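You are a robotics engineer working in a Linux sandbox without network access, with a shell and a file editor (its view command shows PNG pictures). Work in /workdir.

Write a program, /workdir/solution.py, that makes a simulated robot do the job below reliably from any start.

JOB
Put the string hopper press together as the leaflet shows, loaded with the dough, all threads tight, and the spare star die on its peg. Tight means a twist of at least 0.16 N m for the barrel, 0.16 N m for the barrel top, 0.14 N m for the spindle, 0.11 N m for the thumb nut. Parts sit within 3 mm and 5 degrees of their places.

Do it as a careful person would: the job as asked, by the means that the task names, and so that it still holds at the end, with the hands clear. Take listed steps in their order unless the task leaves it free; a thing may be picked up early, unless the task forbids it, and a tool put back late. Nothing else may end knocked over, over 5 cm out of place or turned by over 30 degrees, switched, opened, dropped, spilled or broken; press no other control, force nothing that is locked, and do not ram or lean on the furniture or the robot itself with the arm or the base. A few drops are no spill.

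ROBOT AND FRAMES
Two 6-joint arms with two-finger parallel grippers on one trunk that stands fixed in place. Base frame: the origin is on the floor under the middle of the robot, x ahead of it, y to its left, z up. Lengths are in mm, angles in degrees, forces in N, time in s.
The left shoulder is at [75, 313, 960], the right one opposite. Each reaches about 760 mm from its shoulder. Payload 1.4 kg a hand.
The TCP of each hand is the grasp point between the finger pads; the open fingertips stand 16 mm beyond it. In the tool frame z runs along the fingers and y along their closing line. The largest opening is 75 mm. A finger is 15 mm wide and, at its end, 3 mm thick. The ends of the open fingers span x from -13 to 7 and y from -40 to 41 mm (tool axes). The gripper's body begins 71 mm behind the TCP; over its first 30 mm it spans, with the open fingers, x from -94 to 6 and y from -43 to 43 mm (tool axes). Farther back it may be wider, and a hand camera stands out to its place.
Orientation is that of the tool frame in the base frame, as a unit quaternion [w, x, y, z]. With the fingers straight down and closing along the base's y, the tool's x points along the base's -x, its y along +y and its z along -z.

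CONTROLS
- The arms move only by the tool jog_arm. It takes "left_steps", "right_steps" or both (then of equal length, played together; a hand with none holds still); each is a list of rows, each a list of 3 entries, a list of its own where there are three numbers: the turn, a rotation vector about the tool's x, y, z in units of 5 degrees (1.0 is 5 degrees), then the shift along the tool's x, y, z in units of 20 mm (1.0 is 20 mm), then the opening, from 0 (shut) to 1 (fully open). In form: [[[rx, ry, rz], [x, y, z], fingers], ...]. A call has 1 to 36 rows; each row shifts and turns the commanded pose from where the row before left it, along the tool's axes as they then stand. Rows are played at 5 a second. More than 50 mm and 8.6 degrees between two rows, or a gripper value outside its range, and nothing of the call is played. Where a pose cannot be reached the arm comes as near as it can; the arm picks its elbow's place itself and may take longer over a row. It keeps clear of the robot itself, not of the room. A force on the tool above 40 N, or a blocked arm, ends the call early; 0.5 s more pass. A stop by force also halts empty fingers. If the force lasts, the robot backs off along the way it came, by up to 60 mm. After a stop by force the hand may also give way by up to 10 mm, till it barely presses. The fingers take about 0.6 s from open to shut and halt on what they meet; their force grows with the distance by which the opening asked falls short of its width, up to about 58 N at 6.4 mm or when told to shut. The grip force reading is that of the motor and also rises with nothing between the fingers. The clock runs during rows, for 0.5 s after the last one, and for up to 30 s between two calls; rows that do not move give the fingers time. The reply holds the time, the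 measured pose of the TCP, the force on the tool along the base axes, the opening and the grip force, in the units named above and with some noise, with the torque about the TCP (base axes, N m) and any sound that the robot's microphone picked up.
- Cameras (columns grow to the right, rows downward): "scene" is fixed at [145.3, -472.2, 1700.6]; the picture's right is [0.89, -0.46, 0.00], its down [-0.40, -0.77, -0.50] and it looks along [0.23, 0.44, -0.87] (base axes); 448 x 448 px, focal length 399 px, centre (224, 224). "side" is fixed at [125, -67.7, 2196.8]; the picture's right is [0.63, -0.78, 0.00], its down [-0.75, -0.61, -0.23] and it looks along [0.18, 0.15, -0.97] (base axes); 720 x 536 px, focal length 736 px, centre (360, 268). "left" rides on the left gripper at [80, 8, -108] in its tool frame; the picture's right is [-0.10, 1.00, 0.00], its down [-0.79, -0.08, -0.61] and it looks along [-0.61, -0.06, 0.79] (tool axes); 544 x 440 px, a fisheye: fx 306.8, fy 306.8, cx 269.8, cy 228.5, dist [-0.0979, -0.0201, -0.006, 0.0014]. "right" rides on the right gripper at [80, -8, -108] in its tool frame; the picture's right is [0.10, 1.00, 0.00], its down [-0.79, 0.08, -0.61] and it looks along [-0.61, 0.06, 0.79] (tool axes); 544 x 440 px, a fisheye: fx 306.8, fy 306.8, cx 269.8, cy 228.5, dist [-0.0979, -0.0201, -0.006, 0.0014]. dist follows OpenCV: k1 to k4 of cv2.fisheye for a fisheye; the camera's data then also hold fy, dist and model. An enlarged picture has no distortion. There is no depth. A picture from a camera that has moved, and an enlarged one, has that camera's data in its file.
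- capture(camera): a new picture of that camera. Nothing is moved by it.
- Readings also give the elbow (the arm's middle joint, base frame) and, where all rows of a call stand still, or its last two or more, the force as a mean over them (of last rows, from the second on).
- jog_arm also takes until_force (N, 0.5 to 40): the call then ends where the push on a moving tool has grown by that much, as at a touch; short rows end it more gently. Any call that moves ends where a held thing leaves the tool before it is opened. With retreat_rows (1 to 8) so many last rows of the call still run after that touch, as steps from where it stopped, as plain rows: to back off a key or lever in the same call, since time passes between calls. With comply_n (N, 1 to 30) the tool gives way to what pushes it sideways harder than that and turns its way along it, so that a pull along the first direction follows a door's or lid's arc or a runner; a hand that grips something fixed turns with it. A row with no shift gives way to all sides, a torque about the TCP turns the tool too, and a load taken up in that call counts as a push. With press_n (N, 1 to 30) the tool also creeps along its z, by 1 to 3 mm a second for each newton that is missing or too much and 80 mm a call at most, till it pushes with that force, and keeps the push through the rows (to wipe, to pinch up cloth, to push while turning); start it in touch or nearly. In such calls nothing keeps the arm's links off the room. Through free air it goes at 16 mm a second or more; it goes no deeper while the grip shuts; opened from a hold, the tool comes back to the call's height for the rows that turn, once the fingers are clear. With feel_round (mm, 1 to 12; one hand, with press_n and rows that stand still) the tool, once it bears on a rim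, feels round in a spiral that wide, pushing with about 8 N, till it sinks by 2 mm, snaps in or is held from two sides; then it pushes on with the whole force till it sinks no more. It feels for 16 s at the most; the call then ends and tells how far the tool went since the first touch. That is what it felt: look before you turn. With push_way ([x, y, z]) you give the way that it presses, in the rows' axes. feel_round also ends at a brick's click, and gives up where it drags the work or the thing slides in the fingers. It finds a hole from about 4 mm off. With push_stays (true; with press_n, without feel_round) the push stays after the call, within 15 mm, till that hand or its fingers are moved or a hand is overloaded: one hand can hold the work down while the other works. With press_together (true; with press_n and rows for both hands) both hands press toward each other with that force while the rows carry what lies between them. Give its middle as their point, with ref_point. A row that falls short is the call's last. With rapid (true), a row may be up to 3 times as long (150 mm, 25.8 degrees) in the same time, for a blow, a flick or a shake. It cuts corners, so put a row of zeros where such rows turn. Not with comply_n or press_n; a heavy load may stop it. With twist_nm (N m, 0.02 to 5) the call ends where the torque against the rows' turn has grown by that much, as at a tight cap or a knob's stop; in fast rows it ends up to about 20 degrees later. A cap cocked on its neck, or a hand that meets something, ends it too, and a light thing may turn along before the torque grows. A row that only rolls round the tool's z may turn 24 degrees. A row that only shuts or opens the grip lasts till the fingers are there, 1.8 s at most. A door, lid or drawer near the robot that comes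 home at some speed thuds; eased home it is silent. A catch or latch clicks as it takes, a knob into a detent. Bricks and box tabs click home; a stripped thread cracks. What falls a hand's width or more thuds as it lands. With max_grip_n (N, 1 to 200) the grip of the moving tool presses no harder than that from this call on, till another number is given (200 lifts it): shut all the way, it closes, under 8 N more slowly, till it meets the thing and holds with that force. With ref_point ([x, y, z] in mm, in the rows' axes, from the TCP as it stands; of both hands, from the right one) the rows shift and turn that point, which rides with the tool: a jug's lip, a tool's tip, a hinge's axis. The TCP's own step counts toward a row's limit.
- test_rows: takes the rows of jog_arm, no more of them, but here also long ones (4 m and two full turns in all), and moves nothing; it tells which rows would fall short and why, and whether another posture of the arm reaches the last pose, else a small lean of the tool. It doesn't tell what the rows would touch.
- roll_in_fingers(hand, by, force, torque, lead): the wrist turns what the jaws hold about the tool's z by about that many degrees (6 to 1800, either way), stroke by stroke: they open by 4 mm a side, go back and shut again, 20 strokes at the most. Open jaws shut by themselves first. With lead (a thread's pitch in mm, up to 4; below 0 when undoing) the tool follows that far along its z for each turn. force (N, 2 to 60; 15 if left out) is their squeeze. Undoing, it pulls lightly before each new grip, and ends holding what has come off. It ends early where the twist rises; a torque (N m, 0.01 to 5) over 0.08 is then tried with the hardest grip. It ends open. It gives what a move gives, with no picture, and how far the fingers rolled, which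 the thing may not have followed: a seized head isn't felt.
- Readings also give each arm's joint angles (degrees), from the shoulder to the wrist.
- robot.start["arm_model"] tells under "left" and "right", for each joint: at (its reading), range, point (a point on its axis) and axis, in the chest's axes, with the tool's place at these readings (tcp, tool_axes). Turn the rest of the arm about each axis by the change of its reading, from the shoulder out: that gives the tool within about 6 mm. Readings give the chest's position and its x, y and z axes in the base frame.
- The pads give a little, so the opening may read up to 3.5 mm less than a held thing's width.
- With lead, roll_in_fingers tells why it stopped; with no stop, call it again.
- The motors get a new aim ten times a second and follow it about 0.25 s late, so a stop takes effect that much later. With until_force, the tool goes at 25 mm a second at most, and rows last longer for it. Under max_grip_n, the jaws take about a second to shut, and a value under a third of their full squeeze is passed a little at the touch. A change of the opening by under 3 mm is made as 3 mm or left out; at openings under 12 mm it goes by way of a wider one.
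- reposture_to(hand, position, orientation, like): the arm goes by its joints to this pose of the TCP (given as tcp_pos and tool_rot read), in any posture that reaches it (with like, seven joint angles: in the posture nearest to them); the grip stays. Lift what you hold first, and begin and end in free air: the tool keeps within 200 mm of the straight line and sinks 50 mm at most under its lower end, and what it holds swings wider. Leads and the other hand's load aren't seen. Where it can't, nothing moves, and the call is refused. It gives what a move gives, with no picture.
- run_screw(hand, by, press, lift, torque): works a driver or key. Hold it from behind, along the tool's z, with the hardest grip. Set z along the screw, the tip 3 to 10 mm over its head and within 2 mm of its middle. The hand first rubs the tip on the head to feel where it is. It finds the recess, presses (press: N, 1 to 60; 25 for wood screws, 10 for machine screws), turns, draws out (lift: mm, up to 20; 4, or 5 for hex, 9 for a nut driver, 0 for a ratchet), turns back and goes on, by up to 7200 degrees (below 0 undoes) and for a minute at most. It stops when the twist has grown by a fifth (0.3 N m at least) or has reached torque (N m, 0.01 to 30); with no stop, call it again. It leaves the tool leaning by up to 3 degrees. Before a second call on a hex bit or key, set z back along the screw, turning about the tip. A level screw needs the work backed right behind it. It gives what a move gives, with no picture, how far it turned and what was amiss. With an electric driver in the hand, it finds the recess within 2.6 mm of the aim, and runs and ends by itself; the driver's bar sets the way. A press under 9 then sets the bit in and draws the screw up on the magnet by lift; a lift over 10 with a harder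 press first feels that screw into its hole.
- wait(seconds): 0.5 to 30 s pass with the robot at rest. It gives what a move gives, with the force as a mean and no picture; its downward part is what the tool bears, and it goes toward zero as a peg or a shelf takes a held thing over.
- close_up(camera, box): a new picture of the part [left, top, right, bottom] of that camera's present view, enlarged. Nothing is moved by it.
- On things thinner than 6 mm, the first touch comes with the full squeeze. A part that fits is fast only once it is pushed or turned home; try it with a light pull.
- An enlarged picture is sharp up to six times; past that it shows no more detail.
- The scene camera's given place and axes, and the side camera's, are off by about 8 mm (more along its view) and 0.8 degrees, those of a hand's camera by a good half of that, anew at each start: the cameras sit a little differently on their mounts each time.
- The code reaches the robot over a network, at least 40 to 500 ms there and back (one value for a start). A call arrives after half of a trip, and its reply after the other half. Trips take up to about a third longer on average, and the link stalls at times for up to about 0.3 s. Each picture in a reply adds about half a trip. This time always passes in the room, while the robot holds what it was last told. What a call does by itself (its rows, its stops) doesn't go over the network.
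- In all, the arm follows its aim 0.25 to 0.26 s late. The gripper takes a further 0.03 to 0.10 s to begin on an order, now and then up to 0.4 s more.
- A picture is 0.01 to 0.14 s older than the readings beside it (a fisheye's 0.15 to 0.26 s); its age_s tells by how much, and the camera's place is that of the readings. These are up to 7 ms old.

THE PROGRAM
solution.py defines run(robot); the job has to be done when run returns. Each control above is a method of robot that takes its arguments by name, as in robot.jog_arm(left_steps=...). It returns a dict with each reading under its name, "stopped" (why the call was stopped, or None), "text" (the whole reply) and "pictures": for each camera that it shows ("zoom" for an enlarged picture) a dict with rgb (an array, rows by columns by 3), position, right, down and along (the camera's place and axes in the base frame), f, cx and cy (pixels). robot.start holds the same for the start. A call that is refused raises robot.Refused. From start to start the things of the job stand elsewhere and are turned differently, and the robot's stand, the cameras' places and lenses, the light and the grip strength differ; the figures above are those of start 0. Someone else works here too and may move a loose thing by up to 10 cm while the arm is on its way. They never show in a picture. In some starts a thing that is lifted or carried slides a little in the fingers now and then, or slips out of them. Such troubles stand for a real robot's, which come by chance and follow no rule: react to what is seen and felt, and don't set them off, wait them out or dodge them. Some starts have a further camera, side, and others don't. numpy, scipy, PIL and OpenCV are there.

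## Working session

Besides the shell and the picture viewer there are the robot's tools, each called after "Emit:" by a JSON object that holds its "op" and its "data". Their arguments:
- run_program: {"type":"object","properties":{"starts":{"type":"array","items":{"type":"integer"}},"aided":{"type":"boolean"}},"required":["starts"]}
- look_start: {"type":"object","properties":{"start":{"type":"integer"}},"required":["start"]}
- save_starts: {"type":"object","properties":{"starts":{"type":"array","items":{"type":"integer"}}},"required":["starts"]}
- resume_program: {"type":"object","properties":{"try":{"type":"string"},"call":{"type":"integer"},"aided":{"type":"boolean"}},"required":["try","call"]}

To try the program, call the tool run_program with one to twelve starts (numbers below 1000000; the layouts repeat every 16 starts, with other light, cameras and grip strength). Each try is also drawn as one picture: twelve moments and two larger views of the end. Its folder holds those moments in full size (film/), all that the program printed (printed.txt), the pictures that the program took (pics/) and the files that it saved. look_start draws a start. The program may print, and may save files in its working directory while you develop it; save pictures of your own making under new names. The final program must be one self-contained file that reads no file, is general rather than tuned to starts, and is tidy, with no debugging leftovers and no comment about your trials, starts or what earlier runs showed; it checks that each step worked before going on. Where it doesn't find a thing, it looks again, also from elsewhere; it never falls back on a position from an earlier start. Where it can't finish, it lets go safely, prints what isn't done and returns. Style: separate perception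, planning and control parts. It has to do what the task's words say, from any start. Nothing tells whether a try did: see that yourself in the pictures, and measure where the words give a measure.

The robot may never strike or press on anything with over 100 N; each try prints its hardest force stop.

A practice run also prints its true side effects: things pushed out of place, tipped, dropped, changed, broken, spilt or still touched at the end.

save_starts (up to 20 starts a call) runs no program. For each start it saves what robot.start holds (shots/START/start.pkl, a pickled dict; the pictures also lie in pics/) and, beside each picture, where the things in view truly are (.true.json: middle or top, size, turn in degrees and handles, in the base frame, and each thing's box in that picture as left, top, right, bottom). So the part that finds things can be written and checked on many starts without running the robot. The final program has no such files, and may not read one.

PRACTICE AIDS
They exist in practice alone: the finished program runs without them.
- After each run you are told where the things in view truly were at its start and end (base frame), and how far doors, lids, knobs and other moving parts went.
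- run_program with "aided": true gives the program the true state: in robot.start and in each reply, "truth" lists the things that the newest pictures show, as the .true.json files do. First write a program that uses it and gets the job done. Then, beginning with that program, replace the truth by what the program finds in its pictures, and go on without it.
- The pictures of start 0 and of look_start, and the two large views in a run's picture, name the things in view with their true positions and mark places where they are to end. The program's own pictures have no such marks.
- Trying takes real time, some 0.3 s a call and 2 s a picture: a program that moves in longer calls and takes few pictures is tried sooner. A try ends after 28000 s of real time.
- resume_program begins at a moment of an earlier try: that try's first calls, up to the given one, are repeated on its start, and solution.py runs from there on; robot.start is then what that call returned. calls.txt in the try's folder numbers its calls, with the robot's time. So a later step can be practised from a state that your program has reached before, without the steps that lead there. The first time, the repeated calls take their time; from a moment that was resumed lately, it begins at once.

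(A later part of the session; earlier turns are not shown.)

```bash
cd /workdir; cat src/50_arm.py src/40_plan.py
```

```text
# ======================================================================
# Control: one arm with its hand and camera
# ======================================================================

ROW_SHIFT, ROW_TURN, MOST_ROWS = 48.0, 8.4, 36
# The joints trail their orders: by their friction (degrees), and by their load (N m a degree).
FRICTION = np.array([0.3, 0.75, 0.6, 0.45, 0.4, 0.38])
STIFFNESS = np.array([1.4, 1.4, 1.4, 0.175, 0.175, 0.175])
SHOULDER, WRIST = 1, [3, 4]
JOINT_PACE = 6.0        # degrees a row that a joint can keep up with
WARNINGS = ("out of reach", "leant on something")
JOINT_NOISE, TOOL_NOISE = 0.04, np.array([0.07, 0.07, 0.07, 0.06, 0.06, 0.06])


def tool_reading(reply, side):
    w, x, y, z = reply[f"{side}_tool_rot"]
    return pose(reply[f"{side}_tcp_pos"], Rotation.from_quat((x, y, z, w)).as_matrix())


def check(stopped):
    if stopped:
        raise Trouble(f"a move was stopped: {stopped}")


class Arm:
    """Drives an arm by joint angles as they read, and knows where that puts its hand."""

    def __init__(self, robot, side, reckoner):
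        self.robot, self.side, self.reckoner = robot, side, reckoner
        self.chain = reckoner.chains[side]
        self.lens = robot.start["pictures"][side]
        self.mount = inverse(tool_reading(robot.start, side)) @ camera_pose(self.lens)
        self.given_eye = self.mount[:3, 3]
        self.joints = self.read_joints(robot.start)
        self.order = self.joints.copy()
        self.gap = self.asked_gap = min(robot.start[f"{side}_finger_gap"], FULL_GAP)
        self.play, self.twist = np.zeros(6), 0.0
        self.bias = np.zeros(6)                 # the lead that the joints need near this posture
        self.held = self.grip = None            # the part in the hand, and how it is gripped
        self.first_hold = self.hold = None      # its pose in tool axes, as taken and as last seen
        self.source = None                      # the place, bearing and tilt for setting it down
        self.mishaps = 0                        # how often it has failed to go in since

    # Where the hand is

    def read_joints(self, reply):
        """The joint angles, made finer by the reading of the tool's pose."""
        joints = np.array(reply[f"{self.side}_joint angles"], float)[self.chain.used]
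        tool, rates, _ = self.chain.forward(joints)
        miss = difference(tool_reading(reply, self.side), tool)
        spread = rates @ rates.T + np.diag(TOOL_NOISE / JOINT_NOISE) ** 2
        return joints + rates.T @ np.linalg.solve(spread, miss)

    def forward(self, joints):
        return self.reckoner.forward(self.side, joints, self.play)

    @property
    def tool(self):
        return self.forward(self.joints)[0]

    @property
    def foot(self):
        return self.chain.points[0]

    def load(self):
        """The held part where it is now."""
        return Group(held_shapes(self.held, round(self.gap, 1)), self.tool @ self.hold)

    def lead(self, joints, force=(0, 0, 0)):
        """How far the orders must lead the joints to bear the held part and to exert a force."""
        levers = np.degrees(self.chain.forward(joints)[1][:3]) / 1000
        weight = self.held.weight if self.held else 0.0
        return (force + UP * weight) @ levers / STIFFNESS + self.bias

    @property
    def ease(self):
        """The orders under which the joints stay where they are, with no strain."""
        return self.joints + self.lead(self.joints)

    def ways_since(self, joints):
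        """Which way each joint has moved from these angles, if it has."""
        return np.sign(self.joints - joints) * (np.abs(self.joints - joints) > 0.2)

    def learn_bias(self, ways):
        """Learns from how far the joints, having gone these ways, rest short of their orders."""
        surplus = self.order - self.ease - 0.85 * FRICTION * np.sign(ways)
        self.bias = np.clip(self.bias + 0.25 * surplus * np.abs(ways), -1.2, 1.2)

    # Its camera

    def place_view(self, view):
        view.pose = self.tool @ self.mount
        view.screens = [Group(hand_shapes(self.gap), self.tool)]
        if self.held:
            view.screens.append(self.load())
        return view

    def frame(self, points):
        """The box in the camera's picture that takes in these points, if enlarging it pays."""
        lens = View(self.lens, self.tool @ self.mount)
        size = (lens.width, lens.height)
        pixels = np.clip(lens.project(points), 0, size)
        half = max(np.ptp(pixels, axis=0).max() / 2, 45)
        middle = (pixels.min(0) + pixels.max(0)) / 2
        if half < 150 and norm(middle - lens.centre) + half < 270:
            return [int(c) for c in np.clip([middle - half, middle + half], 0, size).ravel()]
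        return None

    def look(self, points=None):
        """The camera's whole picture, or an enlarged one of these points, with the arm at rest."""
        for _ in range(3):
            corners = None if points is None else self.frame(points)
            if corners:
                view = View(self.robot.close_up(camera=self.side, box=corners)["pictures"]["zoom"])
            else:
                view = View(self.robot.capture(camera=self.side)["pictures"][self.side])
            if norm(apply(self.chain.forward(self.joints)[0], self.given_eye) - view.eye) < 2.5:
                break
            before = self.joints
            self.note(self.robot.wait(seconds=0.5))
            if np.abs(self.joints - before).max() < 0.1:
                break
        return self.place_view(view)

    # Its motions

    def rows_between(self, last, order):
        """The rows from one joint order to the next, each after the order that it ends at."""
        step = inverse(self.chain.forward(last)[0]) @ self.chain.forward(order)[0]
        turn, shift = rotation_vector(step), step[:3, 3]
        if norm(shift) > ROW_SHIFT or norm(turn) > ROW_TURN:
            middle = (last + order) / 2
            return self.rows_between(last, middle) + self.rows_between(middle, order)
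        return [(order, [(turn / 5).tolist(), (shift / 20).tolist(), self.asked_gap / FULL_GAP])]

    def send(self, orders, rest=2, **options):
        """Plays joint orders, a row each, and then rests. Returns why it was stopped, if so."""
        orders = np.clip([*orders, *[orders[-1]] * rest], self.chain.low + 3, self.chain.high - 3)
        rows = [row for last, order in zip([self.order, *orders], orders)
                for row in self.rows_between(last, order)]
        while rows:
            batch, rows = rows[:MOST_ROWS], rows[MOST_ROWS:]
            steps = {f"{self.side}_steps": [row for _, row in batch]}
            reply = self.robot.jog_arm(**steps, **options)
            self.order = batch[-1][0]
            self.note(reply)
            if reply["stopped"]:
                self.order = self.joints.copy()
            stopped = reply["stopped"] or next((w for w in WARNINGS if w in reply["text"]), None)
            if stopped:
                self.renew_order()
                return stopped
        return None

    def renew_order(self):
        """Sets the robot's aim to where the arm is.

        Rows only change the aim, so it is known less well after a stop or after many of them.
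        """
        order = self.ease
        tool = self.chain.forward(order)[0]
        x, y, z, w = Rotation.from_matrix(tool[:3, :3]).as_quat()
        like = np.zeros(7)
        like[self.chain.used] = order
        with suppress(self.robot.Refused):
            reply = self.robot.reposture_to(hand=self.side, position=tool[:3, 3].tolist(),
                                            orientation=[w, x, y, z], like=like.tolist())
            self.order = order
            self.note(reply)

    def note(self, reply):
        before, self.joints = self.joints, self.read_joints(reply)
        self.gap = reply[f"{self.side}_finger_gap"]
        self.twist = reply[f"{self.side}_moment"][2]
        moved = self.joints - before
        pull = np.tanh((self.order - self.ease) / 0.15)
        self.play += (pull - self.play) * ramp(np.abs(moved), 0.1, 0.4)
        self.bias *= np.exp(-np.abs(moved).max() / 40)
        self.reckoner.note_motion(self.side, np.abs(moved).max())

    def follow(self, path, speed=35.0, turning=7.0):
        """Goes through these joint angles, leading the joints by what friction holds back.

        speed and turning are the most for one row.
        """
        path = np.array([self.joints, *path])
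        tools = [self.chain.forward(joints)[0] for joints in path]
        steps = np.array([difference(b, a) for a, b in zip(tools, tools[1:])])
        lengths = np.max([np.linalg.norm(steps[:, :3], axis=1) / speed,
                          np.linalg.norm(steps[:, 3:], axis=1) / turning,
                          np.abs(np.diff(path, axis=0)).max(1) / JOINT_PACE], 0) + 1e-6
        ends = np.r_[0, np.cumsum(lengths)]
        count = int(ends[-1]) + 3
        pace = np.minimum(np.minimum(np.arange(count) + 1, count - np.arange(count)), 3)
        marks = np.cumsum(pace) / pace.sum() * ends[-1]
        legs = np.diff(path, axis=0)[np.clip(np.searchsorted(ends, marks) - 1, 0, len(steps) - 1)]
        ways = np.tanh(legs / 0.4)
        stations = np.array([np.interp(marks, ends, column) for column in path.T]).T
        leads = np.array([self.lead(joints) for joints in stations])
        check(self.send(stations + leads + FRICTION * ways))
        self.learn_bias(ways[-1])

    def pull(self, path, force):
        """Drags what is gripped through these joint angles; force is a first guess of the drag.

        Ends early if the thing begins to creep out of the fingers.
        """
        strain = self.lead(self.joints, force) + FRICTION * np.tanh((path[0] - self.joints) / 0.4)
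        widest = self.gap
        for joints in path:
            stopped = self.send(np.linspace(self.order, joints + strain, 3)[1:], rest=1)
            widest = max(widest, self.gap)
            if stopped or self.gap < widest - 0.9:
                break
            strain = strain + 0.6 * (joints - self.joints)
        self.send(np.linspace(self.order, self.ease, 4)[1:])

    def relax(self):
        """Takes the strain off the joints, so that they stay where they are."""
        if self.gap > self.asked_gap + 2:
            self.send([self.ease], rest=0)
        else:
            self.renew_order()

    def miss(self, goal, tip):
        """The twist that brings a point of the hand (tool axes) to where a goal pose puts it."""
        tool = self.tool
        return carry_twist(tool[:3, 3], apply(tool, tip)) @ difference(goal, tool)

    def rates(self, tip):
        """The twist of a point of the hand (tool axes) for a degree of each joint."""
        tool, rates = self.forward(self.joints)[:2]
        return carry_twist(tool[:3, 3], apply(tool, tip)) @ rates

    def correction(self, goal, tip, across, height, lean):
        """The change of as few joints as will bring a point of the hand near enough to its goal."""
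        miss, rates, change = self.miss(goal, tip), self.rates(tip), np.zeros(6)
        if norm(miss[:2]) > 5 + across or abs(miss[2]) > 4 + height or norm(miss[3:]) > lean:
            change = np.linalg.solve(rates, miss)
        elif abs(miss[2]) > height:
            change[[SHOULDER, *WRIST]] = np.linalg.solve(rates[:3, [SHOULDER, *WRIST]], miss[:3])
        elif norm(miss[:2]) > across:
            change[WRIST] = np.linalg.solve(rates[:2, WRIST], miss[:2])
        return change / max(np.abs(change).max() / JOINT_PACE, 1)

    def settle(self, goal, tip, across=0.5, height=1.5, lean=1.5, rounds=12):
        """Brings a point of the hand to its goal in small steps.

        A joint that sticks is led further each time.
        """
        extra, last = np.zeros(6), np.ones(6)
        for count in range(rounds + 1):
            change = self.correction(goal, tip, across, height, lean)
            if count == rounds or not change.any():
                break
            way = np.sign(change) * (np.abs(change) > 0.15 * min(across, 1))
            extra, before = extra * (way == last), self.joints
            order = self.ease + change * np.abs(way) + way * (0.7 * FRICTION + extra)
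            check(self.send([np.where((way == 0) & (last == 0), self.order, order)], rest=1))
            self.learn_bias(self.ways_since(before))
            stuck = np.abs(self.joints - before) < 0.5 * np.abs(change)
            extra, last = (extra + np.maximum(0.3 * FRICTION, 0.15)) * stuck, way
        if count:
            before = self.joints
            self.relax()
            self.learn_bias(self.ways_since(before))

    def sinking(self, tip):
        """How a point of the hand moves for a millimetre's descent by the shoulder alone, and
        the degrees which that takes."""
        way = self.rates(tip)[:3, SHOULDER]
        return way / -way[2], 1 / -way[2]

    def sink(self, depth):
        """Lowers the hand by the shoulder alone: the other joints stick, so it stays in line."""
        turn = depth * self.sinking(FINGERTIP)[1]
        first, last = self.ease, self.ease
        last[SHOULDER] += turn + np.sign(turn) * FRICTION[SHOULDER]
        return self.send(np.linspace(first, last, 2 + int(norm(last - first) / 0.25)))

    def swing(self, tools, push=0.0, **options):
        """Goes through poses that lie a row apart, bearing down with a force."""
        path = [self.joints]
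        for tool in tools:
            path.append(reach(self, tool, path[-1], margin=0.5))
            if path[-1] is None:
                raise Trouble("a pose is out of reach")
        ways = np.tanh(np.diff(path[1:], axis=0) / 0.4)
        return self.send([joints + self.lead(joints, -UP * push) + FRICTION * way
                          for joints, way in zip(path[2:], ways)], **options)

    def set_gap(self, gap, squeeze=None):
        self.asked_gap = float(np.clip(gap, 0, FULL_GAP))
        self.send([self.order], **({"max_grip_n": squeeze} if squeeze else {}))

    def close(self, grip):
        """Closes the fingers on a part. Tells if they feel it."""
        self.grip = grip
        self.set_gap(grip.width - grip.bite, grip.squeeze)
        return self.feels()

    def take_hold(self, kind, frame):
        """Notes that the fingers have closed on a part at this pose, which centres it."""
        frame = inverse(self.tool) @ frame
        axis = unit(frame[:3, 2] * (1, 0, 1))
        hold = pose(frame[:3, 3], np.c_[np.cross((0, 1, 0), axis), (0, 1, 0), axis])
        hold[1, 3] = 0
        self.held, self.hold, self.first_hold, self.mishaps = kind, hold, hold, 0

    def feels(self):
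        return self.asked_gap + 2 < self.gap < self.grip.width + 2.5


# ======================================================================
# Planning: postures, grasps and paths
# ======================================================================

STRAIGHT_ELBOW, BENT_ELBOW, STEADY_ELBOW = 20.0, 50.0, 75.0
TILTS, STEEP_TILTS = range(-40, 50, 5), range(-65, 75, 5)
< truncated lines 322-383 >
...path = arm.tool, arm.joints, []
    twist = difference(goal, start)
    count = 1 + int(max(norm(twist[:3]) / step, norm(twist[3:]) / 8))
    for share in np.arange(1, count + 1) / count:
        joints = reach(arm, nudged(start, share * twist), joints, margin=0.5)
        if joints is None and (whole or not path):
            raise Trouble("a pose is out of reach")
        if joints is None:
            break
        path.append(joints)
    return path


def raised(arm, joints, height):
    """The posture with the hand lifted as far toward a height as it goes, drawn in if need be."""
    tool = arm.forward(joints)[0]
    inward = -heading(outward(arm, tool[:3, 3]))
    for rise, drawn in product(np.arange(height - tool[2, 3], 0, -40), range(0, 200, 20)):
        posture = reach(arm, shifted(tool, UP * rise + inward * drawn), joints)
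        if posture is not None:
            return posture
    return joints


def free_path(world, arm, goal):
    """Joint angles that lead to the goal posture over the things on the table.

    Near its two ends, which may lie close to something, the path needs less room.
    """
    gap = max(arm.gap, arm.asked_gap)
    ends = np.array([arm.forward(joints)[0][:3, 3] for joints in (arm.joints, goal)])
    rooms = np.array([clearance(world, arm, joints, gap) - 2 for joints in (arm.joints, goal)])

    def spare_room(joints):
        aside = np.linalg.norm(arm.forward(joints)[0][:2, 3] - ends[:, :2], axis=1)
        return clearance(world, arm, joints, gap) - min(TRAVEL_ROOM, *(rooms + 0.6 * aside))

    best = (-np.inf, [goal])
    for height in np.r_[0, np.arange(ends[:, 2].min() + 25, world.table + 380, 25)]:
        path = [*(raised(arm, end, height) for end in (arm.joints, goal) if height), goal]
        spare = np.inf
        for a, b in zip([arm.joints, *path], path):
            for joints in np.linspace(a, b, 3 + int(np.abs(b - a).max() / 2.5))[1:-1]:
                if spare > best[0]:
                    spare = min(spare, spare_room(joints))
        if spare >= 0:
            return path
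        best = max(best, (spare, path), key=lambda item: item[0])
    if best[0] < 12 - TRAVEL_ROOM:
        raise Trouble("there is no free way for the arm")
    return best[1]


def vantage(world, arm, point, distance, turn=0.0, tilt=10.0, roll=0.0, below=10.0):
    """A posture in which the camera sees a point from a distance, clear of the fingertips."""
    eye = arm.mount[:3, 3]
    sight = rotation((0, below, 0)) @ unit(FINGERTIP - eye)
    for more in range(0, 45, 5):
        for share in (1.0, 0.6):
            tool = hand_pose(np.zeros(3), outward(arm, point) + turn * share, tilt + more)
            tool = tool @ pose(turn=(roll * share, 0, 0))
            tool = shifted(tool, point - apply(tool, eye + sight * distance))
            joints = reach(arm, tool, margin=5)
            if joints is not None and clearance(world, arm, joints, FULL_GAP) > 40:
                return joints
    return None


def rate_posture(world, arm, tip, yaw, tilt, gap, rise, without=None):
    """What it costs to work at a point with this hand pose, coming from rise mm above.

    At the press, where no part is left out, the fine work wants the elbow bent further.
    """
    joints = reach(arm, hand_pose(tip, yaw, tilt), margin=6)
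    if joints is None:
        return np.inf
    above = reach(arm, hand_pose(tip + UP * rise, yaw, tilt), joints, 4)
    if above is None:
        return np.inf
    room = clearance(world, arm, joints, gap, without, tips=False)
    stretch = max(BENT_ELBOW - min(joints[2], above[2]), 0)
    stretch += 0.5 * max(STEADY_ELBOW - joints[2], 0) * (without is None)
    return np.inf if room < 3 else 1.5 * max(14 - room, 0) + 0.5 * stretch


def best_yaw(world, arm, tip, yaws, *posture):
    """The cheapest of some bearings (cost, yaw) for the hand, its posture's cost included.

    Bearings that have been tried at this place cost more.
    """
    tried = np.array([yaw for place, yaw in world.tried if norm((place - tip)[:2]) < 20])
    best = (np.inf, None)
    for cost, yaw in sorted(yaws):
        cost += 8 * np.exp(-(wrap(tried - yaw) / 20) ** 2).sum()
        if cost < best[0]:
            best = min(best, (cost + rate_posture(world, arm, tip, yaw, *posture), yaw),
                       key=lambda item: item[0])
    return best


def rate_yaws(arm, point, yaws=None):
    """These bearings, or all, each with a cost for turning the hand from straight out."""
    straight = outward(arm, point)
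    yaws = straight + np.arange(-105, 106, 15) if yaws is None else yaws
    return [(0.08 * abs(wrap(yaw - straight)), yaw) for yaw in yaws]


def grip_on(kind, frame):
    return kind.waist if has_fallen(frame) else kind.grip


def hover_height(kind, grip):
    """How far from its grip the hand waits before it comes down on a part."""
    if grip is kind.waist:
        return min(kind.radius, kind.height) + 25
    return max(kind.height - grip.height + 15, 28)


def lean_toward(frame, yaw):
    """How far a part leans toward a bearing. The hand's tilt must grow by that to right it."""
    return np.degrees(np.arctan2(frame[:3, 2] @ heading(yaw), frame[2, 2]))


def crosswise(kind, frame):
    """The bearing that the hand must have, or have reversed, to grip a part; None if any does."""
    if kind is HANDLE:
        return yaw_of(frame)
    return bearing(frame[:3, 2]) if abs(frame[2, 2]) < 0.99 else None


def grasp_pose(kind, frame, yaw, tilt):
    """The tool's pose for gripping a loose part, from about this bearing."""
    across = crosswise(kind, frame)
    yaw = yaw if across is None else yaw + wrap(across - yaw, 180)
    if has_fallen(frame):
        return backed(hand_pose(apply(frame, UP * kind.waist.height), yaw, tilt), -7)
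    height = kind.grip.height_at(tilt + lean_toward(frame, yaw))
    return hand_pose(apply(frame, UP * height), yaw, tilt)


def stances(arm, kind, frame):
    """The ways to face a loose part: bearings with their costs, and its lean toward them."""
    point, across = frame[:3, 3], crosswise(kind, frame)
    if across is None:
        leans = (-180, 180) if has_fallen(frame) else (0,)
        return [(rate_yaws(arm, point), lean) for lean in leans]
    leans = [(yaw, lean_toward(frame, yaw)) for yaw in (across, across + 180)]
    leans += [(yaw, lean - 360 * np.sign(lean)) for yaw, lean in leans if abs(lean) > 160]
    return [(rate_yaws(arm, point, [yaw]), lean) for yaw, lean in leans]


def remoteness(arm, frame):
    """The cost of working far from the shoulder, where the hand's pose is known less well."""
    return 0.05 * norm((arm.foot - frame[:3, 3])[:2])


def rate_grasp(world, arm, kind, yaws, tilt):
    """The cheapest of some bearings for gripping a loose part with this tilt, after its cost."""
    frame = world.loose[kind]
    grip, tip = grip_on(kind, frame), apply(grasp_pose(kind, frame, yaws[0][1], tilt), FINGERTIP)
    return best_yaw(world, arm, tip, yaws, tilt, grip.opening, hover_height(kind, grip), kind)


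def plan_seating(world, arm, kind, tilt):
    """The cost and the bearing of the hand for bringing a part to its seat."""
    tip = apply(world.stand, (*kind.seat[:2], kind.release + kind.grip.height_at(tilt)))
    if kind is HANDLE:
        square = yaw_of(world.stand @ world.fitted[SPINDLE])
        yaws = rate_yaws(arm, tip, square + np.arange(0, 360, 90))
    elif kind.pitch:
        # The hand comes wound back, with as long a first stroke before it as it can have.
        yaws = [(0.12 * (60 - back), outward(arm, tip) + back) for back in range(60, 10, -10)]
    else:
        yaws = rate_yaws(arm, tip)
    rise = RISE + kind.mouth - kind.release
    return best_yaw(world, arm, tip, yaws, tilt, kind.grip.width + 8, rise)


def plan_grasp(world, arms, kind):
    """The arm, its bearing and its tilt for taking a part so that it can bring it to its seat.

    The spindle cannot be stood up on the tray, so the hand may bring it at a steeper tilt.
    """
    frame, steepest, best = world.loose[kind], 70 if kind is SPINDLE else 46, (np.inf, None)
    for arm in sorted(arms, key=lambda arm: remoteness(arm, frame)):
        far = remoteness(arm, frame)
        for yaws, lean in stances(arm, kind, frame):
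            for tilt in sorted(TILTS, key=lambda tilt: abs(tilt + lean - kind.tilt)):
                cost = far + 0.4 * abs(tilt + lean - kind.tilt)
                if cost < best[0] and -3 < tilt + lean < steepest:
                    cost += plan_seating(world, arm, kind, tilt + lean)[0]
                    if cost < best[0]:
                        more, yaw = rate_grasp(world, arm, kind, yaws, tilt)
                        best = min(best, (cost + more, (arm, yaw, tilt)), key=lambda item: item[0])
    return best[1]


def release_options(world, arm, kind):
    """Places, bearings and tilts at which the hand can let go of a fallen part, with their costs.

    At a steep tilt the hand has to stay a little higher. The handle is set on one end beside
    the place, and tips over onto it toward the hand.
    """
    lift, options = UP * (kind.radius - 4), []
    places = sorted(world.level_places(kind), key=lambda place: norm(place - arm.foot))[:2]
    for place, turn, tilt in product(places, (-105, -75, 0, 75, 105), STEEP_TILTS):
        yaw = outward(arm, place) + turn
        if kind is HANDLE:
            half = kind.radius * np.sign(tilt) * heading(yaw)
            if not world.has_room(kind, np.linspace(place - half, place + half, 9)):
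                continue
            place = place + 0.8 * half
        for drop in (-3, 9, 21):
            cost = rate_posture(world, arm, place + lift + UP * drop, yaw, tilt, FULL_GAP, 35, kind)
            if cost < np.inf:
                options.append((cost + 25 * drop / kind.radius, (place + UP * drop, yaw, tilt)))
    return options


def rate_release(arm, kind, place, yaw, lean):
    """What it costs to let go of a part that leans so far toward the bearing yaw.

    Best of all it comes to stand. Else it should lie with its head across the arm's line and
    a little toward the robot, from where the hand can turn it farthest.
    """
    if kind is HANDLE:
        return 0.25 * abs(lean) if abs(lean) < 82 else np.inf
    tipping = np.degrees(np.arctan2(kind.radius, kind.height / 2))
    if abs(lean) < 0.85 * tipping and not kind.holder:
        return 0.7 * abs(lean)
    head = abs(wrap(yaw + 180 * (lean < 0) - outward(arm, place)))
    return min(60 + 0.5 * rest + 2 * abs(abs(lean) - rest) + 0.5 * abs(head - 105)
               for rest in kind.leans)


def plan_righting(world, arms, kind):
    """A grasp of a fallen part, and the place, bearing and tilt for setting it down again."""
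    best = (np.inf, None, None)
    for arm in arms:
        releases, far = release_options(world, arm, kind), remoteness(arm, world.loose[kind])
        for (yaws, lean), tilt in product(stances(arm, kind, world.loose[kind]), STEEP_TILTS):
            cost, yaw = rate_grasp(world, arm, kind, yaws, tilt)
            for more, (place, facing, final) in releases if cost < np.inf else ():
                total = far + 0.5 * (cost + more) + rate_release(arm, kind, place, facing,
                                                                 tilt + lean - final)
                if total < best[0]:
                    best = total, (arm, yaw, tilt), (place, facing, final)
    if best[0] == np.inf:
        raise Trouble(f"the {kind.name} cannot be reached")
    return best[1:]


def carrying_pose(arm, point, yaw):
    """The tool's pose that holds its part upright on a point, with the hand at a bearing."""
    tool = turned(arm.tool, -lean_of(arm.tool @ arm.hold), point)
    tool = turned(tool, UP * (yaw - hand_yaw(tool)), point)
    return shifted(tool, point - (tool @ arm.hold)[:3, 3])


def resting_pose(arm, place, yaw, tilt):
    """The tool's pose that sets its part on a place: upright, or else with this tilt."""
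    if tilt is None:
        return carrying_pose(arm, place, yaw)
    tool = hand_pose(place, yaw, tilt)
    return shifted(tool, UP * (place - footing(arm.held, tool @ arm.hold)))


def stroke_range(world, arm, tool):
    """How far the hand can turn either way about the press's axis from this pose."""
    axis, limits = world.stand[:3, 3], []
    straight = wrap(outward(arm, axis) - hand_yaw(tool))
    for step in (-5, 5):
        angle, joints = straight, reach(arm, turned(tool, UP * straight, axis))
        while joints is not None and abs(angle - straight) < LONGEST_STROKE:
            joints = reach(arm, turned(tool, UP * (angle + step), axis), joints, 9)
            angle += step * (joints is not None)
        limits.append(angle)
    return limits


def plan_strokes(world, arm, tip, wanted, hover):
    """The least tilt at which the hand can turn this far about a point, and its two end bearings.

    The less it is tilted, the truer the reading of the twist.
    """
    plans, straight = [(-np.inf, 0, 0, 0)], outward(arm, tip)
    for tilt in range(10, 50, 5):
        tool = hand_pose(tip, straight, tilt)
        if reach(arm, backed(tool, hover), margin=5) is not None:
            low, high = stroke_range(world, arm, tool)
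            merit = min(high - low, wanted) - 1.5 * tilt
            plans.append((merit, tilt, straight + low, straight + high))
    _, tilt, low, high = max(plans)
    if high - low < 20:
        raise Trouble("the thread is out of reach")
    return tilt, low, high


def plan_drag(world, arms):
    """The shift over the bare table that brings the stand nearest to both arms."""
    x, length, width, corner = PLATE
    rim = np.array(slab(x, 0, 0, length, width, corner, 3))
    rim = apply(world.stand, np.vstack([np.linspace(a, b, 1 + int(norm(b - a) / 10), endpoint=False)
                                        for a, b in zip(rim, np.roll(rim, -1, 0))]))[:, :2]
    cells = np.c_[world.cells.reshape(-1, 2), np.full(world.bare.size, world.table + 6)]
    under = (world.press().distance(cells) < 14).reshape(world.bare.shape)
    bare = cv2.morphologyEx((world.bare | under).astype(np.uint8), cv2.MORPH_CLOSE, np.ones((2, 2)))
    room = cv2.distanceTransform(bare, cv2.DIST_L2, 5) * world.CELL

    def room_at(shift):
        places = (rim + shift - world.cells[0, 0]) / world.CELL
        return pick_pixels(room, places[:, ::-1]).min()

    def cost(shift):
        ring = world.stand[:2, 3] + shift
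        far = {side: norm(ring - arm.foot[:2]) for side, arm in arms.items()}
        return max(far["right"], far["left"] - 40, 400) + 0.05 * norm(shift)

    shifts = [np.array([dx, dy], float) for dx in range(-260, 1, 10) for dy in range(-120, 121, 10)]
    for shift in sorted(shifts, key=cost):
        if cost(shift) > cost(np.zeros(2)) - 15:
            break
        if all(room_at(shift * share) >= 8 + 10 * min(2 * share, 1)
               for share in np.linspace(1, 0.1, 10)):
            return np.r_[shift, 0]
    return None
```

```bash
cd /workdir; sed -n 5,72p src/40_plan.py; sed -n 585,616p runs/071_start113/calls.txt | cut -c1-200; ls runs/071_start113/pics | tail -12; ls runs/071_start113/film
```

```text
# ======================================================================

STRAIGHT_ELBOW, BENT_ELBOW, STEADY_ELBOW = 20.0, 50.0, 75.0
TILTS, STEEP_TILTS = range(-40, 50, 5), range(-65, 75, 5)
TRAVEL_ROOM = 30.0
LONGEST_STROKE = 150.0
RISE = 15.0         # how far over its mouth a part is brought before it is lined up


def hand_pose(tip, yaw, tilt):
    """The tool's pose with the fingertips at a point, tilted from down toward the bearing yaw."""
    axes = rotation((0, 0, yaw)) @ rotation((0, 180 - tilt, 0))
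    return pose(tip - axes @ FINGERTIP, axes)


def hand_yaw(tool):
    return bearing(tool[:3, 1]) - 90


def hand_tilt(tool):
    return np.degrees(np.arctan2(tool[:3, 2] @ heading(hand_yaw(tool)), -tool[2, 2]))


def backed(tool, distance):
    """The tool's pose drawn back along its fingers."""
    return shifted(tool, -distance * tool[:3, 2])


def outward(arm, point):
    return bearing(point - arm.foot)


def reach(arm, tool, near=None, margin=3.0):
    """Joint angles for a pose of the tool that keep a margin to the limits, or None."""
    low, high = arm.chain.low + margin, arm.chain.high - margin
    low[2] = max(low[2], STRAIGHT_ELBOW + 2 * margin)
    if near is None:
        swing = np.sign(arm.chain.axes[0, 2]) * outward(arm, tool[:3, 3])
        near = np.array([swing, 35, 85, 50, 90, 0.0])
    return solve_joints(arm.forward, tool, near, low, high)


def clearance(world, arm, joints, gap, without=None, tips=True):
    """The least room between the arm with its load and the table, its things or the trunk."""
    tool, _, places, _ = arm.forward(joints)
    balls = hand_balls(5 * round(gap / 5))
    balls = balls if tips else balls[balls[:, 2] < 4]
    fingers = tool[:3, 2]
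    motor = places[4] + 25 * unit(np.cross(fingers, np.cross(places[4] - places[5], fingers)))
    points = np.vstack([apply(tool, balls[:, :3]), np.linspace(places[2], places[4], 5), motor])
    radii = np.r_[balls[:, 3], [45] * 5, 44]
    if arm.held and tips:
        corners = np.vstack(Group(arm.held.shapes, tool @ arm.hold).hulls())[::2]
        points, radii = np.vstack([points, corners]), np.r_[radii, np.zeros(len(corners))]
    room = min((points[:, 2] - radii).min() - world.table - TRAY_FLOOR,
               (TRUNK.distance(points) - radii).min(), 60)
    for body in world.obstacles(without):
        near = np.linalg.norm(points[:, :2] - body.position[:2], axis=1) - radii < 130 + room
        if near.any():
            room = min(room, (body.distance(points[near]) - radii[near]).min())
    return room


def straight_path(arm, goal, step=15.0, whole=True):
    """Joint angles that take the hand along a straight line to a pose, or as far as it can go."""
    start, joints, path = arm.tool, arm.joints, []
    twist = difference(goal, start)
    count = 1 + int(max(norm(twist[:3]) / step, norm(twist[3:]) / 8))
585 1158.3 s jog_arm
586 1158.5 s close_up
587 1161.7 s reposture_to
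588 1168.6 s jog_arm
589 1168.8 s close_up
590 1169.6 s close_up
591 1170.9 s wait
592 1171.2 s close_up
593 1173.1 s jog_arm
594 1174.2 s jog_arm
595 1175.4 s jog_arm
596 1176.5 s jog_arm
597 1177.7 s jog_arm
598 1178.8 s jog_arm
599 1179.8 s reposture_to
600 1180.8 s reposture_to
601 1182.3 s jog_arm
602 1184.7 s jog_arm
603 1204.0 s reposture_to
604 1205.5 s jog_arm
605 1207.7 s jog_arm
606 1226.9 s reposture_to
607 1228.4 s jog_arm
608 1230.6 s jog_arm
609 1250.1 s reposture_to
610 1251.5 s jog_arm
611 1253.6 s jog_arm
612 1273.3 s reposture_to
613 1274.6 s jog_arm
614 1276.8 s jog_arm
615 1295.8 s reposture_to
616 1297.2 s jog_arm
640_zoom.json
640_zoom.png
642_zoom.json
642_zoom.png
645_zoom.json
645_zoom.png
648_zoom.json
648_zoom.png
649_zoom.json
649_zoom.png
651_zoom.json
651_zoom.png
00_0s.png
01_52s.png
02_88s.png
03_146s.png
04_233s.png
05_328s.png
06_510s.png
07_664s.png
08_823s.png
09_1020s.png
10_1204s.png
11_1476s.png
```

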